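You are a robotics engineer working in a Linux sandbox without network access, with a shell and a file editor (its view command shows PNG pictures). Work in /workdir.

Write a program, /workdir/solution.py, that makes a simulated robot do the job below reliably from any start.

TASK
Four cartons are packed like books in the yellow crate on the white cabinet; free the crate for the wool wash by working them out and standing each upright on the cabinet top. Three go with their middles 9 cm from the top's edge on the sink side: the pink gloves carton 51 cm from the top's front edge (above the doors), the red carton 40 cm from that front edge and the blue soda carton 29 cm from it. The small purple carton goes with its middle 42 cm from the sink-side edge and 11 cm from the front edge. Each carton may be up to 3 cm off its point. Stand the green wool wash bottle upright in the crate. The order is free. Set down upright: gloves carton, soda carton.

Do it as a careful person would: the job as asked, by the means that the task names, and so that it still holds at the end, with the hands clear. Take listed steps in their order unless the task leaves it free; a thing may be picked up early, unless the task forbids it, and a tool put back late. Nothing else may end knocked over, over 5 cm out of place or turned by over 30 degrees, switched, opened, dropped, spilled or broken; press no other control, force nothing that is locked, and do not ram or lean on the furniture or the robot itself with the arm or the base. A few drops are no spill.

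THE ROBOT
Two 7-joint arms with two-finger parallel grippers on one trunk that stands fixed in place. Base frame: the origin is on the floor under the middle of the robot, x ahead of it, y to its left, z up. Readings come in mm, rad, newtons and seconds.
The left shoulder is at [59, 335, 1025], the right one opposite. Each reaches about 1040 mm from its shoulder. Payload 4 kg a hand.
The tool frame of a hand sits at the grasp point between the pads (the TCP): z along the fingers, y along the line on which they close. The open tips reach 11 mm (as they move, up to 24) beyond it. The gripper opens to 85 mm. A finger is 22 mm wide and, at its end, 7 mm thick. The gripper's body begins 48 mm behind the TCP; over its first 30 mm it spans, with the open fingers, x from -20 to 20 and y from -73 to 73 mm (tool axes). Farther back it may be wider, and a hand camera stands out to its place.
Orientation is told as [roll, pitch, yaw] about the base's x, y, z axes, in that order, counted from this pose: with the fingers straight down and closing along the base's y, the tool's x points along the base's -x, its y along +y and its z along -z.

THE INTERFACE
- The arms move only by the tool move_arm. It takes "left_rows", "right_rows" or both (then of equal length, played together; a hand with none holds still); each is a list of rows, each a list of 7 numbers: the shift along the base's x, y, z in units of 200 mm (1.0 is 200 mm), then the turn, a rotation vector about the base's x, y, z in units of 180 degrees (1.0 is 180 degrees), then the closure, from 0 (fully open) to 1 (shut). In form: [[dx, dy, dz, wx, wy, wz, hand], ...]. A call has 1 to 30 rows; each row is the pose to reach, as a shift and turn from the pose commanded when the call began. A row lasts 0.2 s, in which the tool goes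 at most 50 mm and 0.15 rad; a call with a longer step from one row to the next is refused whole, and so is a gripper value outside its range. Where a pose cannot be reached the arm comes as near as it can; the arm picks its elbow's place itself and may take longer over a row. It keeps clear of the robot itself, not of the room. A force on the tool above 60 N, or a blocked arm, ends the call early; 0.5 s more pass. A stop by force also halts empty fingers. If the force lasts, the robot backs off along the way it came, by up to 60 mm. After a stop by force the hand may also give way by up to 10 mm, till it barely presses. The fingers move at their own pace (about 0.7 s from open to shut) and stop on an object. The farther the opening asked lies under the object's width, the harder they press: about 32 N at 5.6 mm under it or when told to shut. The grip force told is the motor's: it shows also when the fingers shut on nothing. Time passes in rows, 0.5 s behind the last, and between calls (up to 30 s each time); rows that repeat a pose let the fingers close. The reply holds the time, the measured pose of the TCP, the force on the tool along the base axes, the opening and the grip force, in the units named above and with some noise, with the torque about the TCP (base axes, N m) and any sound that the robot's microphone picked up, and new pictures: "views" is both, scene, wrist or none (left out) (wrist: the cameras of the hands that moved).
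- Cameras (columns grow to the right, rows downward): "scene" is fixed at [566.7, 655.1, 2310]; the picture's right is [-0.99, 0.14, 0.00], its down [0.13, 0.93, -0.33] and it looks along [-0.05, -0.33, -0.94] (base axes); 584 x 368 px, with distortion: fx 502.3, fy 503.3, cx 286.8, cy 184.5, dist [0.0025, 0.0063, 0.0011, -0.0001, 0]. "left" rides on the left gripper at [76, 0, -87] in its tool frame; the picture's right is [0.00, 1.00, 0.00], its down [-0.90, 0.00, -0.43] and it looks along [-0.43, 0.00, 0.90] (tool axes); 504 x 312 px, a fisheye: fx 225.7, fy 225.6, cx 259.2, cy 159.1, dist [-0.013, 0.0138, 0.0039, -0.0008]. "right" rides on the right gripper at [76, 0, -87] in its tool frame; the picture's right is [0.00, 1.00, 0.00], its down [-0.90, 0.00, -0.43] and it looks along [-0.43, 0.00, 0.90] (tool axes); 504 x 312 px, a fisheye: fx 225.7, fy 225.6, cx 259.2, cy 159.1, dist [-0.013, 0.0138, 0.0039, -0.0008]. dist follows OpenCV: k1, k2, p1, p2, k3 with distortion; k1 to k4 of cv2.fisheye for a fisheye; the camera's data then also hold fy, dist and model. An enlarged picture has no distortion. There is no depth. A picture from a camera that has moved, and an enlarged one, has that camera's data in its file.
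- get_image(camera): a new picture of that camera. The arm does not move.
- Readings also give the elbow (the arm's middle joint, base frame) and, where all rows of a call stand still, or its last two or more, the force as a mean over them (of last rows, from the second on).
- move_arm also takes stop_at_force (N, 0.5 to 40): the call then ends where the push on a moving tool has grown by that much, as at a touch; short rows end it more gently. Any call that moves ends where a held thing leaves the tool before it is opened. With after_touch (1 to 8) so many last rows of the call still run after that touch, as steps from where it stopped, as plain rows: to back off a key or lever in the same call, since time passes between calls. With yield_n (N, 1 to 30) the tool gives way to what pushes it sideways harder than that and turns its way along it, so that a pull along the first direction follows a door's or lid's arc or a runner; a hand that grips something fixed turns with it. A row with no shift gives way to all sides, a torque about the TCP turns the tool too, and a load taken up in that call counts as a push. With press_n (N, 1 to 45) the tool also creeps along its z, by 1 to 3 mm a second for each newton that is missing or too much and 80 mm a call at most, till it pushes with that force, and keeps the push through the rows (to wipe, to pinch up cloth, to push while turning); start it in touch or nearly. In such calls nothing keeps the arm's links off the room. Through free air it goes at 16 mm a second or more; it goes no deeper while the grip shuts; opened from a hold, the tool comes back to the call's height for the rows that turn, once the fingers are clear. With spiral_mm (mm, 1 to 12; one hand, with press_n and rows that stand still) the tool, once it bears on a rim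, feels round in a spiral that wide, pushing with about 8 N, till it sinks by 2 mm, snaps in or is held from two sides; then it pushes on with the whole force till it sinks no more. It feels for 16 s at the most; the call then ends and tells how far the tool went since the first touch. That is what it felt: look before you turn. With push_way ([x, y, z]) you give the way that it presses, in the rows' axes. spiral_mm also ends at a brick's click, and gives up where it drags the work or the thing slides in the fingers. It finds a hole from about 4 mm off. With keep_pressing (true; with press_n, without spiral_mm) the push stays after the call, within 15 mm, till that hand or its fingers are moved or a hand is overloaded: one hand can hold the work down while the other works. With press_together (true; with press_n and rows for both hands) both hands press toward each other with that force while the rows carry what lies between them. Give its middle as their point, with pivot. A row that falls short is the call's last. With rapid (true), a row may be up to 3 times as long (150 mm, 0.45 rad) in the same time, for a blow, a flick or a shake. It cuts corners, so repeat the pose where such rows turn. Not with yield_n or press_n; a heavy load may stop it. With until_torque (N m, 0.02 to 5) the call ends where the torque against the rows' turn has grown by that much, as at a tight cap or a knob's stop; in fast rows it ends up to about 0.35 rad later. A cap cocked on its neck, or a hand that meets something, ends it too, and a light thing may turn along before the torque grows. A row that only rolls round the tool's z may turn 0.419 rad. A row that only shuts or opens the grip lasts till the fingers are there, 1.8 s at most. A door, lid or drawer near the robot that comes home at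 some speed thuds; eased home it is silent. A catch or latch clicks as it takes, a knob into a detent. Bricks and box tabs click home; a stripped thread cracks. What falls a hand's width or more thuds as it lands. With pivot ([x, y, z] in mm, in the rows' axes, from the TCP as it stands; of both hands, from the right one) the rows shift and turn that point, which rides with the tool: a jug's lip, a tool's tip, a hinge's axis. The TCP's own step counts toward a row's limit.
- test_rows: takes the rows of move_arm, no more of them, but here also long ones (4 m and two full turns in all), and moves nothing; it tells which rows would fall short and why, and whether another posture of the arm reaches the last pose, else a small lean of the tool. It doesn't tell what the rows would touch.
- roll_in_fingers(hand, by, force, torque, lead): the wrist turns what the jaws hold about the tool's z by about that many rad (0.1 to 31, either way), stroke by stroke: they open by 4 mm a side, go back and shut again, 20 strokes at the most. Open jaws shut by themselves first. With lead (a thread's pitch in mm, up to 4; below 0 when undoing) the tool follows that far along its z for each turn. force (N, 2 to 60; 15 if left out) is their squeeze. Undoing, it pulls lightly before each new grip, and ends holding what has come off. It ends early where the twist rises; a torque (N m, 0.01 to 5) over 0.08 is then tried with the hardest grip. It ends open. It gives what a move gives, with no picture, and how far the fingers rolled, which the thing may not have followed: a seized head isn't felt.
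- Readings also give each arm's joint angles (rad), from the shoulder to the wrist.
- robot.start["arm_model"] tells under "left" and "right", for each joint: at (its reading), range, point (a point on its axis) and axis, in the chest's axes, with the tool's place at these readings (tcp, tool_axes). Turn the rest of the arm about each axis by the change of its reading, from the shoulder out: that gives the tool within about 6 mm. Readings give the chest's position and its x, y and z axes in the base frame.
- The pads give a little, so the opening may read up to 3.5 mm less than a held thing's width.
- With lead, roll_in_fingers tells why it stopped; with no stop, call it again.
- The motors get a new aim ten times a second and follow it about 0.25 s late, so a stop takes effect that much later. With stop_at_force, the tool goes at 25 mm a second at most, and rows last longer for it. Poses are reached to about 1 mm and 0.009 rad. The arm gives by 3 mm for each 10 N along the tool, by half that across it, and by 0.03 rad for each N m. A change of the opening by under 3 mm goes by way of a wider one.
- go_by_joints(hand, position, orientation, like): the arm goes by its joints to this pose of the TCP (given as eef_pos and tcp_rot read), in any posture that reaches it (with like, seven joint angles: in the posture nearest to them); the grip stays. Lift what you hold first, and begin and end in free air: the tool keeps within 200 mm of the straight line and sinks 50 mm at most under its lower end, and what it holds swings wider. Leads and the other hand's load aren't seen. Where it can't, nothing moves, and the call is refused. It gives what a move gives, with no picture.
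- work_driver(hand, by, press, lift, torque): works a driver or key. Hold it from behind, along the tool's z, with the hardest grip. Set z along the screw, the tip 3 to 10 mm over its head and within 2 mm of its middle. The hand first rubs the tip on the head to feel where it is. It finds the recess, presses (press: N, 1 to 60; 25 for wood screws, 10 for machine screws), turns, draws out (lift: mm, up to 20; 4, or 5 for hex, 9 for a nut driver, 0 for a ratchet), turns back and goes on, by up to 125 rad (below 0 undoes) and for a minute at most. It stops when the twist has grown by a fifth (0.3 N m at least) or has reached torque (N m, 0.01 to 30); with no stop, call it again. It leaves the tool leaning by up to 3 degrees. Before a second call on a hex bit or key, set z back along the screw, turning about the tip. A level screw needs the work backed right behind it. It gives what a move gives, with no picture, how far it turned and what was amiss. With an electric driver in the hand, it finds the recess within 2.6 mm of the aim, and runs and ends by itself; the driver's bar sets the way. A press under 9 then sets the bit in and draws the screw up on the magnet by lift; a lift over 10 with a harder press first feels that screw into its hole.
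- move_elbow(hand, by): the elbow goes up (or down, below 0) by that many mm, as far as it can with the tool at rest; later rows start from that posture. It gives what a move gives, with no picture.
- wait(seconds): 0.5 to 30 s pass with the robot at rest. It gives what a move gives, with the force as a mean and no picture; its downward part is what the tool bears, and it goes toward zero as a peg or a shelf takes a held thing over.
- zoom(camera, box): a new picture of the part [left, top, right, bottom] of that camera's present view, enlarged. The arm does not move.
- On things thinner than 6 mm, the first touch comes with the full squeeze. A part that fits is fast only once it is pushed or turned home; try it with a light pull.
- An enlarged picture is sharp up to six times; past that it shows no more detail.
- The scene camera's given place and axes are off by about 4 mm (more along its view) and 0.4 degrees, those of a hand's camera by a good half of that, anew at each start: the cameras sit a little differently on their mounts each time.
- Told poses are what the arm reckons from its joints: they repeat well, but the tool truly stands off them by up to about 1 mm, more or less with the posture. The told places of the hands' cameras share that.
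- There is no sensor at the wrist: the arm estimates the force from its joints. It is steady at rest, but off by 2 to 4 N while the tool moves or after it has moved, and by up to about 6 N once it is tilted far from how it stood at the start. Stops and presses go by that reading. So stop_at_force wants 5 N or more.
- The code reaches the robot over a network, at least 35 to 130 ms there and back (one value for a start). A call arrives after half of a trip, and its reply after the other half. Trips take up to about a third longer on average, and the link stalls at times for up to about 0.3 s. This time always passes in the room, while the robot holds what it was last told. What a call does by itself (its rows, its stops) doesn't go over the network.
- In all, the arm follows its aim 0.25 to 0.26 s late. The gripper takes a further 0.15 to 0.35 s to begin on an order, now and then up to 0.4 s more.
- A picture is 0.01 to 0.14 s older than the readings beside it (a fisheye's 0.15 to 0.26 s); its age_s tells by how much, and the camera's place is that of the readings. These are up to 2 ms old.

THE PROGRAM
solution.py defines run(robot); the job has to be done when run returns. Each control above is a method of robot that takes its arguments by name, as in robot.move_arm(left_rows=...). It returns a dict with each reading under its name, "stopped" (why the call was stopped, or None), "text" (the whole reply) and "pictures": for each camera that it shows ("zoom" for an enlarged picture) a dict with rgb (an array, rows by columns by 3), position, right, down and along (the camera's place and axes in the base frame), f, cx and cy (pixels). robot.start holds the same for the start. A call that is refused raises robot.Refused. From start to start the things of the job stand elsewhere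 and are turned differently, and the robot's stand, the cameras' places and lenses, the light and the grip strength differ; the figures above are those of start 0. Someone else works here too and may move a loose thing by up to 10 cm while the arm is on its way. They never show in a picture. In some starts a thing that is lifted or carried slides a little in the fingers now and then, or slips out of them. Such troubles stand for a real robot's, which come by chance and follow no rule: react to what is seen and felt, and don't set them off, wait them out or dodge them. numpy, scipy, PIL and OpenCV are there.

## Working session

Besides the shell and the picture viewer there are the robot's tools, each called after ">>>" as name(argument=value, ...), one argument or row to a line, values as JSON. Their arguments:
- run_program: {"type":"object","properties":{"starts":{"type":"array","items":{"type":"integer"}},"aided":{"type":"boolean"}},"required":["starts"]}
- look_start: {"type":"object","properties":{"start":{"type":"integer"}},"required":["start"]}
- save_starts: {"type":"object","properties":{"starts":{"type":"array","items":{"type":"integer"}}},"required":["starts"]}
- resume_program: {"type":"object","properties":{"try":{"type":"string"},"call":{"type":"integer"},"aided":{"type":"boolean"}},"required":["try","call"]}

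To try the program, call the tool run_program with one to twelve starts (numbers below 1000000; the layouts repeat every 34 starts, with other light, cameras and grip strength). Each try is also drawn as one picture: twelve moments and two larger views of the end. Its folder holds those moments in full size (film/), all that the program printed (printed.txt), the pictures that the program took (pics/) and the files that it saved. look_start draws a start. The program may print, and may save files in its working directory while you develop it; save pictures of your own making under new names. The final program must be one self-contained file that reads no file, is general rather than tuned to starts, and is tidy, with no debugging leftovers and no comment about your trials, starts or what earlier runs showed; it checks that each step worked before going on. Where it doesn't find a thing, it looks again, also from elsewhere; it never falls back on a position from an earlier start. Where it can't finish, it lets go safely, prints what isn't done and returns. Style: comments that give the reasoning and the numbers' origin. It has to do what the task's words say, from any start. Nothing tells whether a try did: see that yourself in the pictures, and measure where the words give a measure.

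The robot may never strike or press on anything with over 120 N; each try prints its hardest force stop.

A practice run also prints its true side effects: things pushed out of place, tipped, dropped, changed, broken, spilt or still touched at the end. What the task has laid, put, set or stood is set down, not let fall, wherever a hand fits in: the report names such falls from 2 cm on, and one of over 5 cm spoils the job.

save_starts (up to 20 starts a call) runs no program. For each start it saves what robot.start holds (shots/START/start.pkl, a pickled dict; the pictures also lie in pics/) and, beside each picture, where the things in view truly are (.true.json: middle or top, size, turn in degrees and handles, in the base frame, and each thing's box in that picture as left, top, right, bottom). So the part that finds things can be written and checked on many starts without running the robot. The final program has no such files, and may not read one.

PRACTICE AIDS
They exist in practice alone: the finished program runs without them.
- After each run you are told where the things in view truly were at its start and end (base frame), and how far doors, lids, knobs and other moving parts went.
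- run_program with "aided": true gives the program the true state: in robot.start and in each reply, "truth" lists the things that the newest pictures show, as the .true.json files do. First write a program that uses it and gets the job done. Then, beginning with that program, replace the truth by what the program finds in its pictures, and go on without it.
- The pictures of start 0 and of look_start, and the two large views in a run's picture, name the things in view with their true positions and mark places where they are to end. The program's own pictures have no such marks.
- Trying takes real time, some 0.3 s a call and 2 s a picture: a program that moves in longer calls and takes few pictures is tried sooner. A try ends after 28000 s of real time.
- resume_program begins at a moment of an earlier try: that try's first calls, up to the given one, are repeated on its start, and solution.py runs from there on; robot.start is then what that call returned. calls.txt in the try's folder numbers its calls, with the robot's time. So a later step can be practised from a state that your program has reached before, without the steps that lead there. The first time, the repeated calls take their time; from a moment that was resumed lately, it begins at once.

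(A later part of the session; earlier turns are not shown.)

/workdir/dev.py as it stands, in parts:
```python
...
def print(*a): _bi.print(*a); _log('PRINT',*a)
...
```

>>> run_program(
  starts=[298,299,300,301,302,303,304,305,306,307,308,309],
)

```text
start 298: the program ran to its end; ended at 274 s after 178 calls; force stops 0; side effects: none; picture: runs/035_start298/film.png
truly, at the start (base frame, mm): gloves box middle [490.0, -53.0, 964.0], turned 0.0 degrees; white cabinet top top [670.0, 150.0, 870.0], turned -90.0 degrees; colour catcher box middle [490.0, -9.0, 949.0], turned 0.0 degrees; washing soda box middle [490.0, 43.0, 959.0], turned 0.0 degrees; moth sachet box middle [490.0, -97.0, 944.0], turned 0.0 degrees; wool wash bottle middle [866.0, 15.0, 993.0], turned -10.0 degrees; ammonia bottle cap middle [682.0, 93.0, 1179.0], turned -49.0 degrees; can crate middle [490.0, -42.0, 915.0], turned -90.0 degrees; ammonia bottle middle [682.0, 93.0, 1028.0], turned -49.0 degrees; bleach jug cap middle [757.0, 192.0, 1227.0], turned -35.0 degrees; bleach jug middle [758.0, 191.0, 1053.0], turned -35.0 degrees
truly, at the end (base frame, mm): gloves box middle [877.0, -157.0, 960.0], turned 13.0 degrees; white cabinet top top [670.0, 150.0, 870.0], turned -90.0 degrees; colour catcher box middle [775.0, -157.0, 945.0], turned 64.0 degrees; washing soda box middle [658.0, -156.0, 955.0], turned 67.0 degrees; moth sachet box middle [477.0, 173.0, 940.0], turned 51.0 degrees; wool wash bottle middle [487.0, -37.0, 997.0], turned -14.0 degrees; can crate top [490.0, -42.0, 874.0], turned -90.0 degrees
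truly, parts that move: hot tap turns from 0 (shut) to 120 (open) degrees: 0 at the start, 0 to 0 on the way, 0 at the end; gas cock turns from 90 (shut) to 0 (open) degrees: -0 at the start, -0 to -0 on the way, -0 at the end; washer wall switch turns from -7 (shut) to 7 (open) degrees: 7 at the start, 7 to 7 on the way, 7 at the end; cold tap turns from 0 (shut) to 120 (open) degrees: 0 at the start, 0 to 0 on the way, 0 at the end
Trouble: the red carton slipped out of the fingers.
Done: the cartons stand at their points and the wool wash in the crate.

start 299: the program ran to its end; ended at 273 s after 172 calls; force stops 0; side effects: none; picture: runs/035_start299/film.png
truly, at the start (base frame, mm): gloves box middle [440.0, -47.0, 964.0], turned 0.0 degrees; white cabinet top top [620.0, 150.0, 870.0], turned -90.0 degrees; colour catcher box middle [440.0, -3.0, 949.0], turned 0.0 degrees; washing soda box middle [440.0, 49.0, 959.0], turned 0.0 degrees; moth sachet box middle [440.0, -91.0, 944.0], turned 0.0 degrees; wool wash bottle middle [854.0, -66.0, 993.0], turned 24.0 degrees; ammonia bottle cap middle [632.0, 99.0, 1179.0], turned -49.0 degrees; ammonia bottle middle [632.0, 99.0, 1028.0], turned -49.0 degrees; can crate middle [440.0, -36.0, 915.0], turned -90.0 degrees; bleach jug middle [708.0, 197.0, 1053.0], turned -35.0 degrees; bleach jug cap middle [707.0, 198.0, 1227.0], turned -35.0 degrees
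truly, at the end (base frame, mm): gloves box middle [829.0, -166.0, 960.0], turned 23.0 degrees; white cabinet top top [620.0, 150.0, 870.0], turned -90.0 degrees; colour catcher box middle [722.0, -164.0, 945.0], turned 65.0 degrees; washing soda box middle [610.0, -157.0, 955.0], turned 68.0 degrees; moth sachet box middle [431.0, 174.0, 940.0], turned 54.0 degrees; wool wash bottle middle [438.0, -41.0, 997.0], turned 30.0 degrees; can crate top [440.0, -36.0, 874.0], turned -90.0 degrees; bleach jug cap middle [707.0, 198.0, 1227.0], turned -35.0 degrees; ammonia bottle cap middle [632.0, 99.0, 1179.0], turned -49.0 degrees
truly, parts that move: hot tap turns from 0 (shut) to 120 (open) degrees: 0 at the start, 0 to 0 on the way, 0 at the end; gas cock turns from 90 (shut) to 0 (open) degrees: -0 at the start, -0 to -0 on the way, -0 at the end; washer wall switch turns from -7 (shut) to 7 (open) degrees: 7 at the start, 7 to 7 on the way, 7 at the end; cold tap turns from 0 (shut) to 120 (open) degrees: 0 at the start, 0 to 0 on the way, 0 at the end
Trouble: the wool wash bottle slipped out of the fingers.
Done: the cartons stand at their points and the wool wash in the crate.

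start 300: the program ran to its end; ended at 244 s after 157 calls; force stops 0; side effects: none; picture: runs/035_start300/film.png
truly, at the start (base frame, mm): gloves box middle [440.0, -5.0, 964.0], turned 0.0 degrees; white cabinet top top [620.0, 150.0, 870.0], turned -90.0 degrees; colour catcher box middle [440.0, 39.0, 949.0], turned 0.0 degrees; washing soda box middle [440.0, 91.0, 959.0], turned 0.0 degrees; moth sachet box middle [440.0, -49.0, 944.0], turned 0.0 degrees; wool wash bottle middle [696.0, -33.0, 993.0], turned -6.0 degrees; ammonia bottle cap middle [632.0, 141.0, 1179.0], turned -49.0 degrees; can crate middle [440.0, 6.0, 915.0], turned -90.0 degrees; ammonia bottle middle [632.0, 141.0, 1028.0], turned -49.0 degrees; wool wash bottle cap middle [701.0, -34.0, 1128.0], turned -6.0 degrees; bleach jug cap middle [707.0, 240.0, 1227.0], turned -35.0 degrees; bleach jug middle [708.0, 239.0, 1053.0], turned -35.0 degrees
truly, at the end (base frame, mm): gloves box middle [826.0, -154.0, 960.0], turned 14.0 degrees; white cabinet top top [620.0, 150.0, 870.0], turned -90.0 degrees; colour catcher box middle [717.0, -160.0, 945.0], turned 66.0 degrees; washing soda box middle [607.0, -155.0, 955.0], turned 69.0 degrees; moth sachet box middle [428.0, 184.0, 940.0], turned -3.0 degrees; wool wash bottle middle [440.0, 13.0, 997.0], turned -6.0 degrees; can crate top [440.0, 8.0, 874.0], turned -90.0 degrees; ammonia bottle cap middle [632.0, 141.0, 1179.0], turned -49.0 degrees; bleach jug cap middle [707.0, 240.0, 1227.0], turned -35.0 degrees; wool wash bottle cap middle [445.0, 12.0, 1132.0], turned -6.0 degrees
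truly, parts that move: hot tap turns from 0 (shut) to 120 (open) degrees: 0 at the start, 0 to 0 on the way, 0 at the end; gas cock turns from 90 (shut) to 0 (open) degrees: -0 at the start, -0 to -0 on the way, -0 at the end; washer wall switch turns from -7 (shut) to 7 (open) degrees: 7 at the start, 7 to 7 on the way, 7 at the end; cold tap turns from 0 (shut) to 120 (open) degrees: 0 at the start, 0 to 0 on the way, 0 at the end
Done: the cartons stand at their points and the wool wash in the crate.

start 301: the program ran to its end; ended at 248 s after 155 calls; force stops 0; side effects: none; picture: runs/035_start301/film.png
truly, at the start (base frame, mm): gloves box middle [440.0, -54.0, 964.0], turned 0.0 degrees; white cabinet top top [620.0, 150.0, 870.0], turned -90.0 degrees; colour catcher box middle [440.0, -10.0, 949.0], turned 0.0 degrees; washing soda box middle [440.0, 42.0, 959.0], turned 0.0 degrees; moth sachet box middle [440.0, -98.0, 944.0], turned 0.0 degrees; wool wash bottle middle [847.0, 2.0, 993.0], turned 74.0 degrees; ammonia bottle cap middle [632.0, 92.0, 1179.0], turned -49.0 degrees; ammonia bottle middle [632.0, 92.0, 1028.0], turned -49.0 degrees; can crate middle [440.0, -43.0, 915.0], turned -90.0 degrees; bleach jug middle [708.0, 190.0, 1053.0], turned -35.0 degrees; bleach jug cap middle [707.0, 191.0, 1227.0], turned -35.0 degrees
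truly, at the end (base frame, mm): gloves box middle [830.0, -158.0, 960.0], turned 12.0 degrees; white cabinet top top [620.0, 150.0, 870.0], turned -90.0 degrees; colour catcher box middle [726.0, -159.0, 945.0], turned 65.0 degrees; washing soda box middle [610.0, -161.0, 955.0], turned 68.0 degrees; moth sachet box middle [430.0, 172.0, 940.0], turned 53.0 degrees; wool wash bottle middle [441.0, -42.0, 997.0], turned 68.0 degrees; bleach jug cap middle [707.0, 191.0, 1227.0], turned -35.0 degrees; ammonia bottle cap middle [632.0, 92.0, 1179.0], turned -49.0 degrees
truly, parts that move: hot tap turns from 0 (shut) to 120 (open) degrees: 0 at the start, 0 to 0 on the way, 0 at the end; gas cock turns from 90 (shut) to 0 (open) degrees: -0 at the start, -0 to -0 on the way, -0 at the end; washer wall switch turns from -7 (shut) to 7 (open) degrees: 7 at the start, 7 to 7 on the way, 7 at the end; cold tap turns from 0 (shut) to 120 (open) degrees: 0 at the start, 0 to 0 on the way, 0 at the end
Done: the cartons stand at their points and the wool wash in the crate.

start 302: the program ran to its end; ended at 261 s after 154 calls; force stops 0; side effects: none; picture: runs/035_start302/film.png
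truly, at the start (base frame, mm): gloves box middle [440.0, -5.0, 964.0], turned 0.0 degrees; white cabinet top top [620.0, 150.0, 870.0], turned -90.0 degrees; colour catcher box middle [440.0, 39.0, 949.0], turned 0.0 degrees; washing soda box middle [399.0, 104.0, 959.0], turned 0.0 degrees; moth sachet box middle [440.0, -49.0, 944.0], turned 0.0 degrees; wool wash bottle middle [832.0, -62.0, 993.0], turned 157.0 degrees; ammonia bottle cap middle [632.0, 141.0, 1179.0], turned -49.0 degrees; can crate middle [439.0, 6.0, 915.0], turned -90.0 degrees; ammonia bottle middle [632.0, 141.0, 1028.0], turned -49.0 degrees; bleach jug cap middle [707.0, 240.0, 1227.0], turned -35.0 degrees; bleach jug middle [708.0, 239.0, 1053.0], turned -35.0 degrees; wool wash bottle cap middle [827.0, -61.0, 1128.0], turned 157.0 degrees
truly, at the end (base frame, mm): gloves box middle [827.0, -164.0, 960.0], turned 13.0 degrees; white cabinet top top [620.0, 150.0, 870.0], turned -90.0 degrees; colour catcher box middle [725.0, -158.0, 945.0], turned 65.0 degrees; washing soda box middle [607.0, -158.0, 955.0], turned 68.0 degrees; moth sachet box middle [426.0, 181.0, 940.0], turned -4.0 degrees; wool wash bottle middle [442.0, 8.0, 997.0], turned 161.0 degrees; can crate top [439.0, 6.0, 874.0], turned -90.0 degrees; ammonia bottle cap middle [632.0, 141.0, 1179.0], turned -49.0 degrees; bleach jug cap middle [707.0, 240.0, 1227.0], turned -35.0 degrees; wool wash bottle cap middle [438.0, 9.0, 1132.0], turned 161.0 degrees
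truly, parts that move: hot tap turns from 0 (shut) to 120 (open) degrees: 0 at the start, 0 to 0 on the way, 0 at the end; gas cock turns from 90 (shut) to 0 (open) degrees: -0 at the start, -0 to -0 on the way, -0 at the end; washer wall switch turns from -7 (shut) to 7 (open) degrees: 7 at the start, 7 to 7 on the way, 7 at the end; cold tap turns from 0 (shut) to 120 (open) degrees: 0 at the start, 0 to 0 on the way, 0 at the end
Done: the cartons stand at their points and the wool wash in the crate.

start 303: the program ran to its end; ended at 243 s after 156 calls; force stops 0; side effects: none; picture: runs/035_start303/film.png
truly, at the start (base frame, mm): gloves box middle [392.0, -91.0, 964.0], turned 0.0 degrees; colour catcher box middle [392.0, -47.0, 949.0], turned 0.0 degrees; washing soda box middle [386.0, 14.0, 959.0], turned 0.0 degrees; moth sachet box middle [392.0, -135.0, 944.0], turned 0.0 degrees; wool wash bottle middle [859.0, -15.0, 993.0], turned -107.0 degrees; ammonia bottle cap middle [584.0, 55.0, 1179.0], turned -49.0 degrees; ammonia bottle middle [584.0, 55.0, 1028.0], turned -49.0 degrees; bleach jug middle [660.0, 153.0, 1053.0], turned -35.0 degrees; bleach jug cap middle [659.0, 154.0, 1227.0], turned -35.0 degrees; can crate middle [392.0, -80.0, 915.0], turned -90.0 degrees; wool wash bottle cap middle [858.0, -20.0, 1128.0], turned -107.0 degrees
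truly, at the end (base frame, mm): gloves box middle [826.0, -155.0, 960.0], turned 13.0 degrees; colour catcher box middle [725.0, -159.0, 945.0], turned 65.0 degrees; washing soda box middle [608.0, -158.0, 955.0], turned 68.0 degrees; moth sachet box middle [427.0, 170.0, 940.0], turned 54.0 degrees; wool wash bottle middle [391.0, -74.0, 997.0], turned -111.0 degrees; bleach jug cap middle [659.0, 154.0, 1227.0], turned -35.0 degrees; wool wash bottle cap middle [390.0, -78.0, 1132.0], turned -111.0 degrees; ammonia bottle cap middle [584.0, 55.0, 1179.0], turned -49.0 degrees
truly, parts that move: hot tap turns from 0 (shut) to 120 (open) degrees: 0 at the start, 0 to 0 on the way, 0 at the end; gas cock turns from 90 (shut) to 0 (open) degrees: -0 at the start, -0 to -0 on the way, -0 at the end; washer wall switch turns from -7 (shut) to 7 (open) degrees: 7 at the start, 7 to 7 on the way, 7 at the end; cold tap turns from 0 (shut) to 120 (open) degrees: 0 at the start, 0 to 0 on the way, 0 at the end
Done: the cartons stand at their points and the wool wash in the crate.

start 304: the program ran to its end; ended at 252 s after 155 calls; force stops 0; side effects: none; picture: runs/035_start304/film.png
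truly, at the start (base frame, mm): gloves box middle [440.0, 233.0, 964.0], turned 0.0 degrees; white cabinet top top [620.0, 450.0, 870.0], turned -90.0 degrees; colour catcher box middle [440.0, 277.0, 949.0], turned 0.0 degrees; washing soda box middle [440.0, 329.0, 959.0], turned 0.0 degrees; moth sachet box middle [440.0, 189.0, 944.0], turned 0.0 degrees; wool wash bottle middle [883.0, 462.0, 993.0], turned -73.0 degrees; ammonia bottle cap middle [632.0, 379.0, 1179.0], turned -49.0 degrees; can crate middle [440.0, 244.0, 915.0], turned -90.0 degrees; ammonia bottle middle [632.0, 379.0, 1028.0], turned -49.0 degrees; bleach jug cap middle [707.0, 478.0, 1227.0], turned -35.0 degrees; bleach jug middle [708.0, 477.0, 1053.0], turned -35.0 degrees
truly, at the end (base frame, mm): gloves box middle [827.0, 140.0, 960.0], turned -15.0 degrees; white cabinet top top [620.0, 450.0, 870.0], turned -90.0 degrees; colour catcher box middle [728.0, 153.0, 945.0], turned -66.0 degrees; washing soda box middle [615.0, 144.0, 955.0], turned -69.0 degrees; moth sachet box middle [430.0, 472.0, 940.0], turned 21.0 degrees; wool wash bottle middle [441.0, 248.0, 997.0], turned -98.0 degrees; ammonia bottle cap middle [632.0, 379.0, 1179.0], turned -49.0 degrees; wool wash bottle cap middle [440.0, 244.0, 1132.0], turned -98.0 degrees; bleach jug cap middle [707.0, 478.0, 1227.0], turned -35.0 degrees
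truly, parts that move: gas cock turns from 90 (shut) to 0 (open) degrees: -0 at the start, -0 to -0 on the way, -0 at the end; hot tap turns from 0 (shut) to 120 (open) degrees: 0 at the start, 0 to 0 on the way, 0 at the end; washer wall switch turns from -7 (shut) to 7 (open) degrees: 7 at the start, 7 to 7 on the way, 7 at the end; cold tap turns from 0 (shut) to 120 (open) degrees: 0 at the start, 0 to 0 on the way, 0 at the end
Done: the cartons stand at their points and the wool wash in the crate.

start 305: the program ran to its end; ended at 256 s after 155 calls; force stops 0; side effects: none; picture: runs/035_start305/film.png
truly, at the start (base frame, mm): gloves box middle [440.0, -152.0, 964.0], turned 0.0 degrees; white cabinet top top [620.0, 50.0, 870.0], turned -90.0 degrees; colour catcher box middle [440.0, -108.0, 949.0], turned 0.0 degrees; washing soda box middle [440.0, -56.0, 959.0], turned 0.0 degrees; moth sachet box middle [440.0, -196.0, 944.0], turned 0.0 degrees; wool wash bottle middle [896.0, 2.0, 993.0], turned 88.0 degrees; ammonia bottle cap middle [632.0, -6.0, 1179.0], turned -49.0 degrees; ammonia bottle middle [632.0, -6.0, 1028.0], turned -49.0 degrees; bleach jug middle [708.0, 92.0, 1053.0], turned -35.0 degrees; bleach jug cap middle [707.0, 93.0, 1227.0], turned -35.0 degrees; can crate middle [440.0, -141.0, 915.0], turned -90.0 degrees; wool wash bottle cap middle [896.0, 7.0, 1128.0], turned 88.0 degrees; washer wall switch middle [935.0, 161.0, 1108.0], turned to 7.0 degrees (shut -7.0, open 7.0)
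truly, at the end (base frame, mm): gloves box middle [831.0, -260.0, 960.0], turned 5.0 degrees; white cabinet top top [620.0, 50.0, 870.0], turned -90.0 degrees; colour catcher box middle [728.0, -259.0, 945.0], turned 66.0 degrees; washing soda box middle [612.0, -260.0, 955.0], turned 67.0 degrees; moth sachet box middle [429.0, 69.0, 940.0], turned 47.0 degrees; wool wash bottle middle [442.0, -143.0, 997.0], turned 58.0 degrees
truly, parts that move: washer wall switch turns from -7 (shut) to 7 (open) degrees: 7 at the start, 7 to 7 on the way, 7 at the end; hot tap turns from 0 (shut) to 120 (open) degrees: 0 at the start, 0 to 0 on the way, 0 at the end; gas cock turns from 90 (shut) to 0 (open) degrees: -0 at the start, -0 to -0 on the way, -0 at the end; cold tap turns from 0 (shut) to 120 (open) degrees: 0 at the start, 0 to 0 on the way, 0 at the end
Done: the cartons stand at their points and the wool wash in the crate.

start 306: the program ran to its end; ended at 245 s after 151 calls; force stops 0; side effects: none; picture: runs/035_start306/film.png
truly, at the start (base frame, mm): gloves box middle [440.0, -12.0, 964.0], turned 0.0 degrees; white cabinet top top [620.0, 150.0, 870.0], turned -90.0 degrees; colour catcher box middle [440.0, 32.0, 949.0], turned 0.0 degrees; washing soda box middle [440.0, 84.0, 959.0], turned 0.0 degrees; moth sachet box middle [440.0, -56.0, 944.0], turned 0.0 degrees; wool wash bottle middle [863.0, -64.0, 993.0], turned -12.0 degrees; ammonia bottle cap middle [632.0, 134.0, 1179.0], turned -49.0 degrees; ammonia bottle middle [632.0, 134.0, 1028.0], turned -49.0 degrees; can crate middle [440.0, -1.0, 915.0], turned -90.0 degrees; bleach jug cap middle [707.0, 233.0, 1227.0], turned -35.0 degrees; bleach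 jug middle [708.0, 232.0, 1053.0], turned -35.0 degrees
truly, at the end (base frame, mm): gloves box middle [827.0, -157.0, 960.0], turned 2.0 degrees; white cabinet top top [620.0, 150.0, 870.0], turned -90.0 degrees; colour catcher box middle [726.0, -160.0, 945.0], turned 65.0 degrees; washing soda box middle [609.0, -160.0, 955.0], turned 68.0 degrees; moth sachet box middle [428.0, 180.0, 940.0], turned -5.0 degrees; wool wash bottle middle [434.0, -8.0, 997.0], turned -6.0 degrees; can crate top [440.0, -1.0, 874.0], turned -90.0 degrees; ammonia bottle cap middle [632.0, 134.0, 1179.0], turned -49.0 degrees; bleach jug cap middle [707.0, 233.0, 1227.0], turned -35.0 degrees; wool wash bottle cap middle [438.0, -9.0, 1132.0], turned -6.0 degrees
truly, parts that move: hot tap turns from 0 (shut) to 120 (open) degrees: 0 at the start, 0 to 0 on the way, 0 at the end; gas cock turns from 90 (shut) to 0 (open) degrees: -0 at the start, -0 to -0 on the way, -0 at the end; washer wall switch turns from -7 (shut) to 7 (open) degrees: 7 at the start, 7 to 7 on the way, 7 at the end; cold tap turns from 0 (shut) to 120 (open) degrees: 0 at the start, 0 to 0 on the way, 0 at the end
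Done: the cartons stand at their points and the wool wash in the crate.

start 307: the program ran to its end; ended at 246 s after 158 calls; force stops 0; side effects: none; picture: runs/035_start307/film.png
truly, at the start (base frame, mm): gloves box middle [440.0, -26.0, 964.0], turned 0.0 degrees; white cabinet top top [620.0, 150.0, 870.0], turned -90.0 degrees; colour catcher box middle [440.0, 18.0, 949.0], turned 0.0 degrees; washing soda box middle [409.0, 83.0, 959.0], turned 0.0 degrees; moth sachet box middle [440.0, -70.0, 944.0], turned 0.0 degrees; wool wash bottle middle [811.0, -32.0, 993.0], turned 144.0 degrees; ammonia bottle cap middle [632.0, 120.0, 1179.0], turned -49.0 degrees; can crate middle [440.0, -15.0, 915.0], turned -90.0 degrees; ammonia bottle middle [632.0, 120.0, 1028.0], turned -49.0 degrees; bleach jug cap middle [707.0, 219.0, 1227.0], turned -35.0 degrees; bleach jug middle [708.0, 218.0, 1053.0], turned -35.0 degrees
truly, at the end (base frame, mm): gloves box middle [829.0, -158.0, 960.0], turned 13.0 degrees; white cabinet top top [620.0, 150.0, 870.0], turned -90.0 degrees; colour catcher box middle [725.0, -156.0, 945.0], turned 65.0 degrees; washing soda box middle [608.0, -157.0, 955.0], turned 68.0 degrees; moth sachet box middle [429.0, 177.0, 940.0], turned -14.0 degrees; wool wash bottle middle [447.0, -16.0, 997.0], turned 144.0 degrees; can crate top [440.0, -15.0, 874.0], turned -90.0 degrees; ammonia bottle cap middle [632.0, 120.0, 1179.0], turned -49.0 degrees; bleach jug cap middle [707.0, 219.0, 1227.0], turned -35.0 degrees; wool wash bottle cap middle [444.0, -13.0, 1132.0], turned 144.0 degrees
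truly, parts that move: hot tap turns from 0 (shut) to 120 (open) degrees: 0 at the start, 0 to 0 on the way, 0 at the end; gas cock turns from 90 (shut) to 0 (open) degrees: -0 at the start, -0 to -0 on the way, -0 at the end; washer wall switch turns from -7 (shut) to 7 (open) degrees: 7 at the start, 7 to 7 on the way, 7 at the end; cold tap turns from 0 (shut) to 120 (open) degrees: 0 at the start, 0 to 0 on the way, 0 at the end
Done: the cartons stand at their points and the wool wash in the crate.

start 308: the program ran to its end; ended at 256 s after 156 calls; force stops 0; side effects: none; picture: runs/035_start308/film.png
truly, at the start (base frame, mm): gloves box middle [440.0, -12.0, 964.0], turned 0.0 degrees; white cabinet top top [620.0, 150.0, 870.0], turned -90.0 degrees; colour catcher box middle [440.0, 32.0, 949.0], turned 0.0 degrees; washing soda box middle [440.0, 84.0, 959.0], turned 0.0 degrees; moth sachet box middle [440.0, -56.0, 944.0], turned 0.0 degrees; wool wash bottle middle [797.0, 51.0, 993.0], turned 75.0 degrees; ammonia bottle cap middle [632.0, 134.0, 1179.0], turned -49.0 degrees; ammonia bottle middle [632.0, 134.0, 1028.0], turned -49.0 degrees; can crate middle [440.0, -1.0, 915.0], turned -90.0 degrees; bleach jug middle [708.0, 232.0, 1053.0], turned -35.0 degrees; bleach jug cap middle [707.0, 233.0, 1227.0], turned -35.0 degrees; wool wash bottle cap middle [798.0, 56.0, 1128.0], turned 75.0 degrees
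truly, at the end (base frame, mm): gloves box middle [827.0, -159.0, 960.0], turned 12.0 degrees; white cabinet top top [620.0, 150.0, 870.0], turned -90.0 degrees; colour catcher box middle [725.0, -162.0, 945.0], turned 65.0 degrees; washing soda box middle [609.0, -164.0, 955.0], turned 68.0 degrees; moth sachet box middle [425.0, 176.0, 940.0], turned -4.0 degrees; wool wash bottle middle [439.0, -4.0, 997.0], turned 68.0 degrees; ammonia bottle cap middle [632.0, 134.0, 1179.0], turned -49.0 degrees; bleach jug cap middle [707.0, 233.0, 1227.0], turned -35.0 degrees; wool wash bottle cap middle [441.0, 0.0, 1132.0], turned 68.0 degrees
truly, parts that move: hot tap turns from 0 (shut) to 120 (open) degrees: 0 at the start, 0 to 0 on the way, 0 at the end; gas cock turns from 90 (shut) to 0 (open) degrees: -0 at the start, -0 to -0 on the way, -0 at the end; washer wall switch turns from -7 (shut) to 7 (open) degrees: 7 at the start, 7 to 7 on the way, 7 at the end; cold tap turns from 0 (shut) to 120 (open) degrees: 0 at the start, 0 to 0 on the way, 0 at the end
Done: the cartons stand at their points and the wool wash in the crate.

start 309: the program ran to its end; ended at 238 s after 155 calls; force stops 0; side effects: none; picture: runs/035_start309/film.png
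truly, at the start (base frame, mm): gloves box middle [440.0, -64.0, 964.0], turned 0.0 degrees; white cabinet top top [620.0, 150.0, 870.0], turned -90.0 degrees; colour catcher box middle [440.0, -20.0, 949.0], turned 0.0 degrees; washing soda box middle [440.0, 32.0, 959.0], turned 0.0 degrees; moth sachet box middle [440.0, -108.0, 944.0], turned 0.0 degrees; wool wash bottle middle [823.0, -58.0, 993.0], turned 123.0 degrees; ammonia bottle cap middle [632.0, 82.0, 1179.0], turned -49.0 degrees; ammonia bottle middle [632.0, 82.0, 1028.0], turned -49.0 degrees; bleach jug cap middle [707.0, 181.0, 1227.0], turned -35.0 degrees; bleach jug middle [708.0, 180.0, 1053.0], turned -35.0 degrees; can crate middle [440.0, -53.0, 915.0], turned -90.0 degrees; wool wash bottle cap middle [821.0, -54.0, 1128.0], turned 123.0 degrees
truly, at the end (base frame, mm): gloves box middle [829.0, -163.0, 960.0], turned 23.0 degrees; white cabinet top top [620.0, 150.0, 870.0], turned -90.0 degrees; colour catcher box middle [719.0, -161.0, 945.0], turned 65.0 degrees; washing soda box middle [609.0, -153.0, 955.0], turned 68.0 degrees; moth sachet box middle [430.0, 175.0, 940.0], turned 54.0 degrees; wool wash bottle middle [445.0, -51.0, 997.0], turned 119.0 degrees; bleach jug cap middle [707.0, 181.0, 1227.0], turned -35.0 degrees; ammonia bottle cap middle [632.0, 82.0, 1179.0], turned -49.0 degrees; wool wash bottle cap middle [443.0, -47.0, 1132.0], turned 119.0 degrees
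truly, parts that move: hot tap turns from 0 (shut) to 120 (open) degrees: 0 at the start, 0 to 0 on the way, 0 at the end; gas cock turns from 90 (shut) to 0 (open) degrees: -0 at the start, -0 to -0 on the way, -0 at the end; cold tap turns from 0 (shut) to 120 (open) degrees: 0 at the start, 0 to 0 on the way, 0 at the end; washer wall switch turns from -7 (shut) to 7 (open) degrees: 7 at the start, 7 to 7 on the way, 7 at the end
Done: the cartons stand at their points and the wool wash in the crate.
```

```bash
cd /workdir; cmp solution.py runs/035_start309/solution.py && echo "solution.py is the tested file"; python - <<'EOF'
import numpy as np
# start: top centre, pink, red, blue, purple, bottle, crate (true end places from the report)
D={298:((670,150),(877,-157),(775,-157),(658,-156),(477,173),(487,-37),(490,-42)),
299:((620,150),(829,-166),(722,-164),(610,-157),(431,174),(438,-41),(440,-36)),
300:((620,150),(826,-154),(717,-160),(607,-155),(428,184),(440,13),(440,8)),
301:((620,150),(830,-158),(726,-159),(610,-161),(430,172),(441,-42),(440,-43)),
302:((620,150),(827,-164),(725,-158),(607,-158),(426,181),(442,8),(439,6)),
303:((620,150),(826,-155),(725,-159),(608,-158),(427,170),(391,-74),(392,-80)),
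304:((620,450),(827,140),(728,153),(615,144),(430,472),(441,248),(440,244)),
305:((620,50),(831,-260),(728,-259),(612,-260),(429,69),(442,-143),(440,-141)),
306:((620,150),(827,-157),(726,-160),(609,-160),(428,180),(434,-8),(440,-1)),
307:((620,150),(829,-158),(725,-156),(608,-157),(429,177),(447,-16),(440,-15)),
308:((620,150),(827,-159),(725,-162),(609,-164),(425,176),(439,-4),(440,-1)),
309:((620,150),(829,-163),(719,-161),(609,-153),(430,175),(445,-51),(440,-53))}
G=np.array([(510,90),(400,90),(290,90),(110,420)])
for s,v in D.items():
    v=np.array(v,float); print(s,np.linalg.norm(v[1:5]-(v[0]-(300,400)+G),axis=1).round(),'bottle off crate middle',round(np.linalg.norm(v[5]-v[6])))
EOF
```

```text
solution.py is the tested file
298 [4. 6. 4. 4.] bottle off crate middle 6
299 [6. 4. 3. 4.] bottle off crate middle 5
300 [ 7.  3.  6. 14.] bottle off crate middle 5
301 [2. 6. 1. 2.] bottle off crate middle 1
302 [ 5.  5.  4. 12.] bottle off crate middle 4
303 [6. 5. 3. 3.] bottle off crate middle 6
304 [ 3. 15.  6.  2.] bottle off crate middle 4
305 [1. 8. 2. 1.] bottle off crate middle 3
306 [ 4.  6.  1. 10.] bottle off crate middle 9
307 [2. 6. 4. 7.] bottle off crate middle 7
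308 [3. 5. 4. 8.] bottle off crate middle 3
309 [3. 1. 7. 5.] bottle off crate middle 5
```

View /workdir/runs/035_start303/film.png

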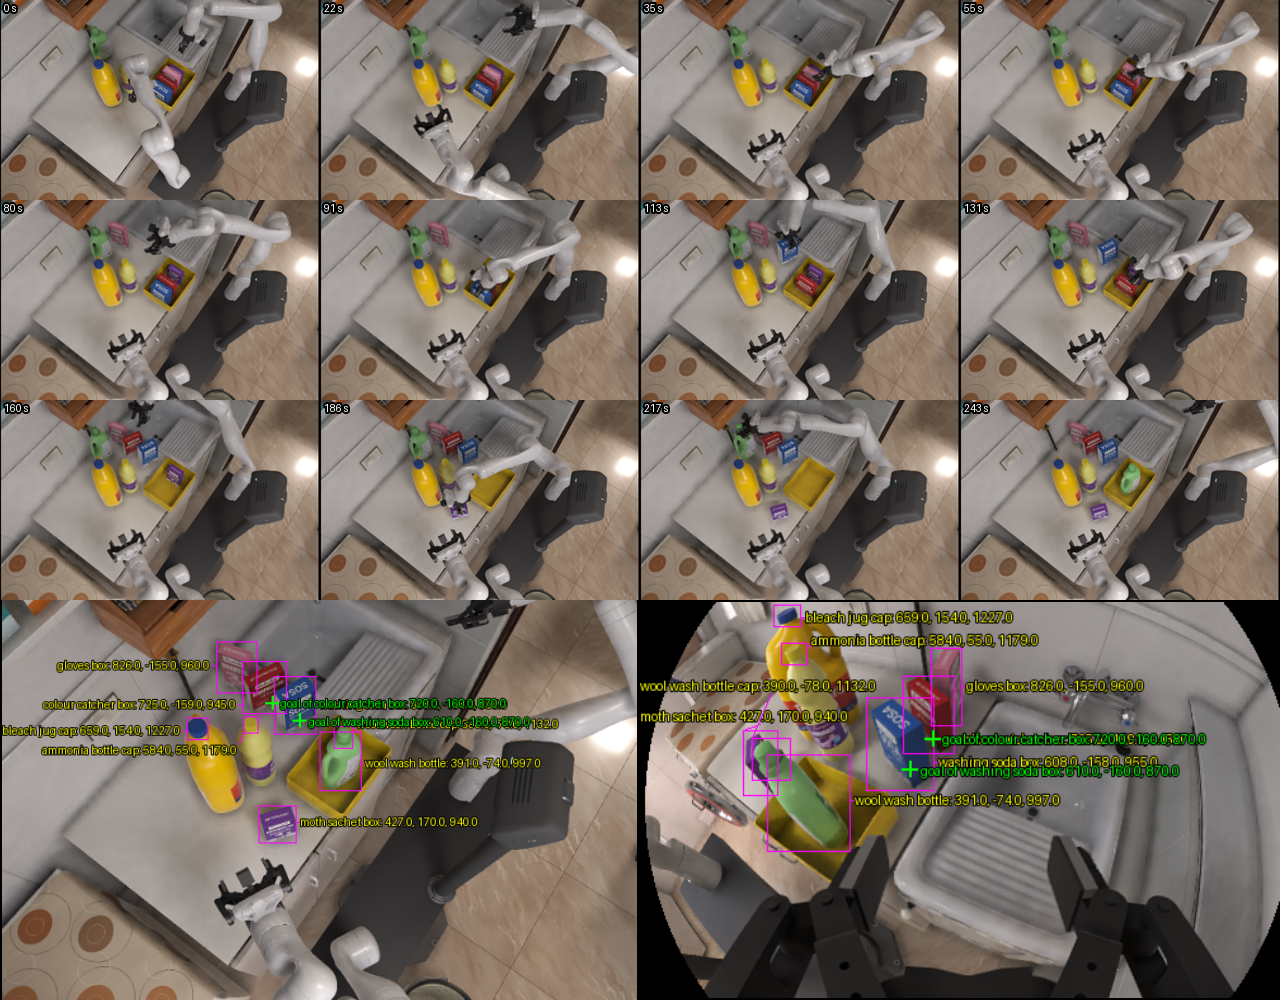

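View /workdir/runs/035_start298/film.png

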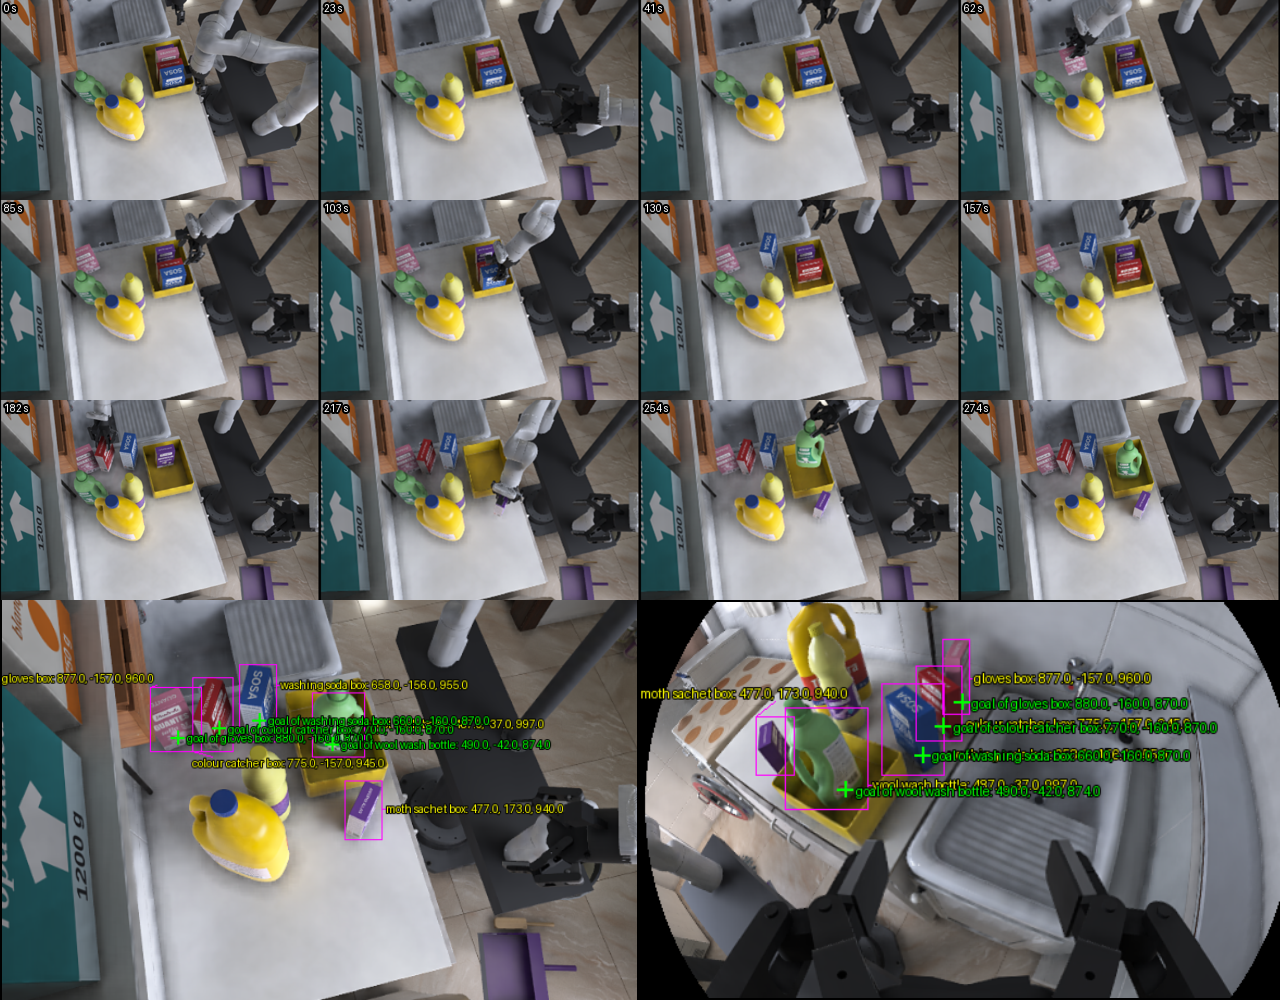

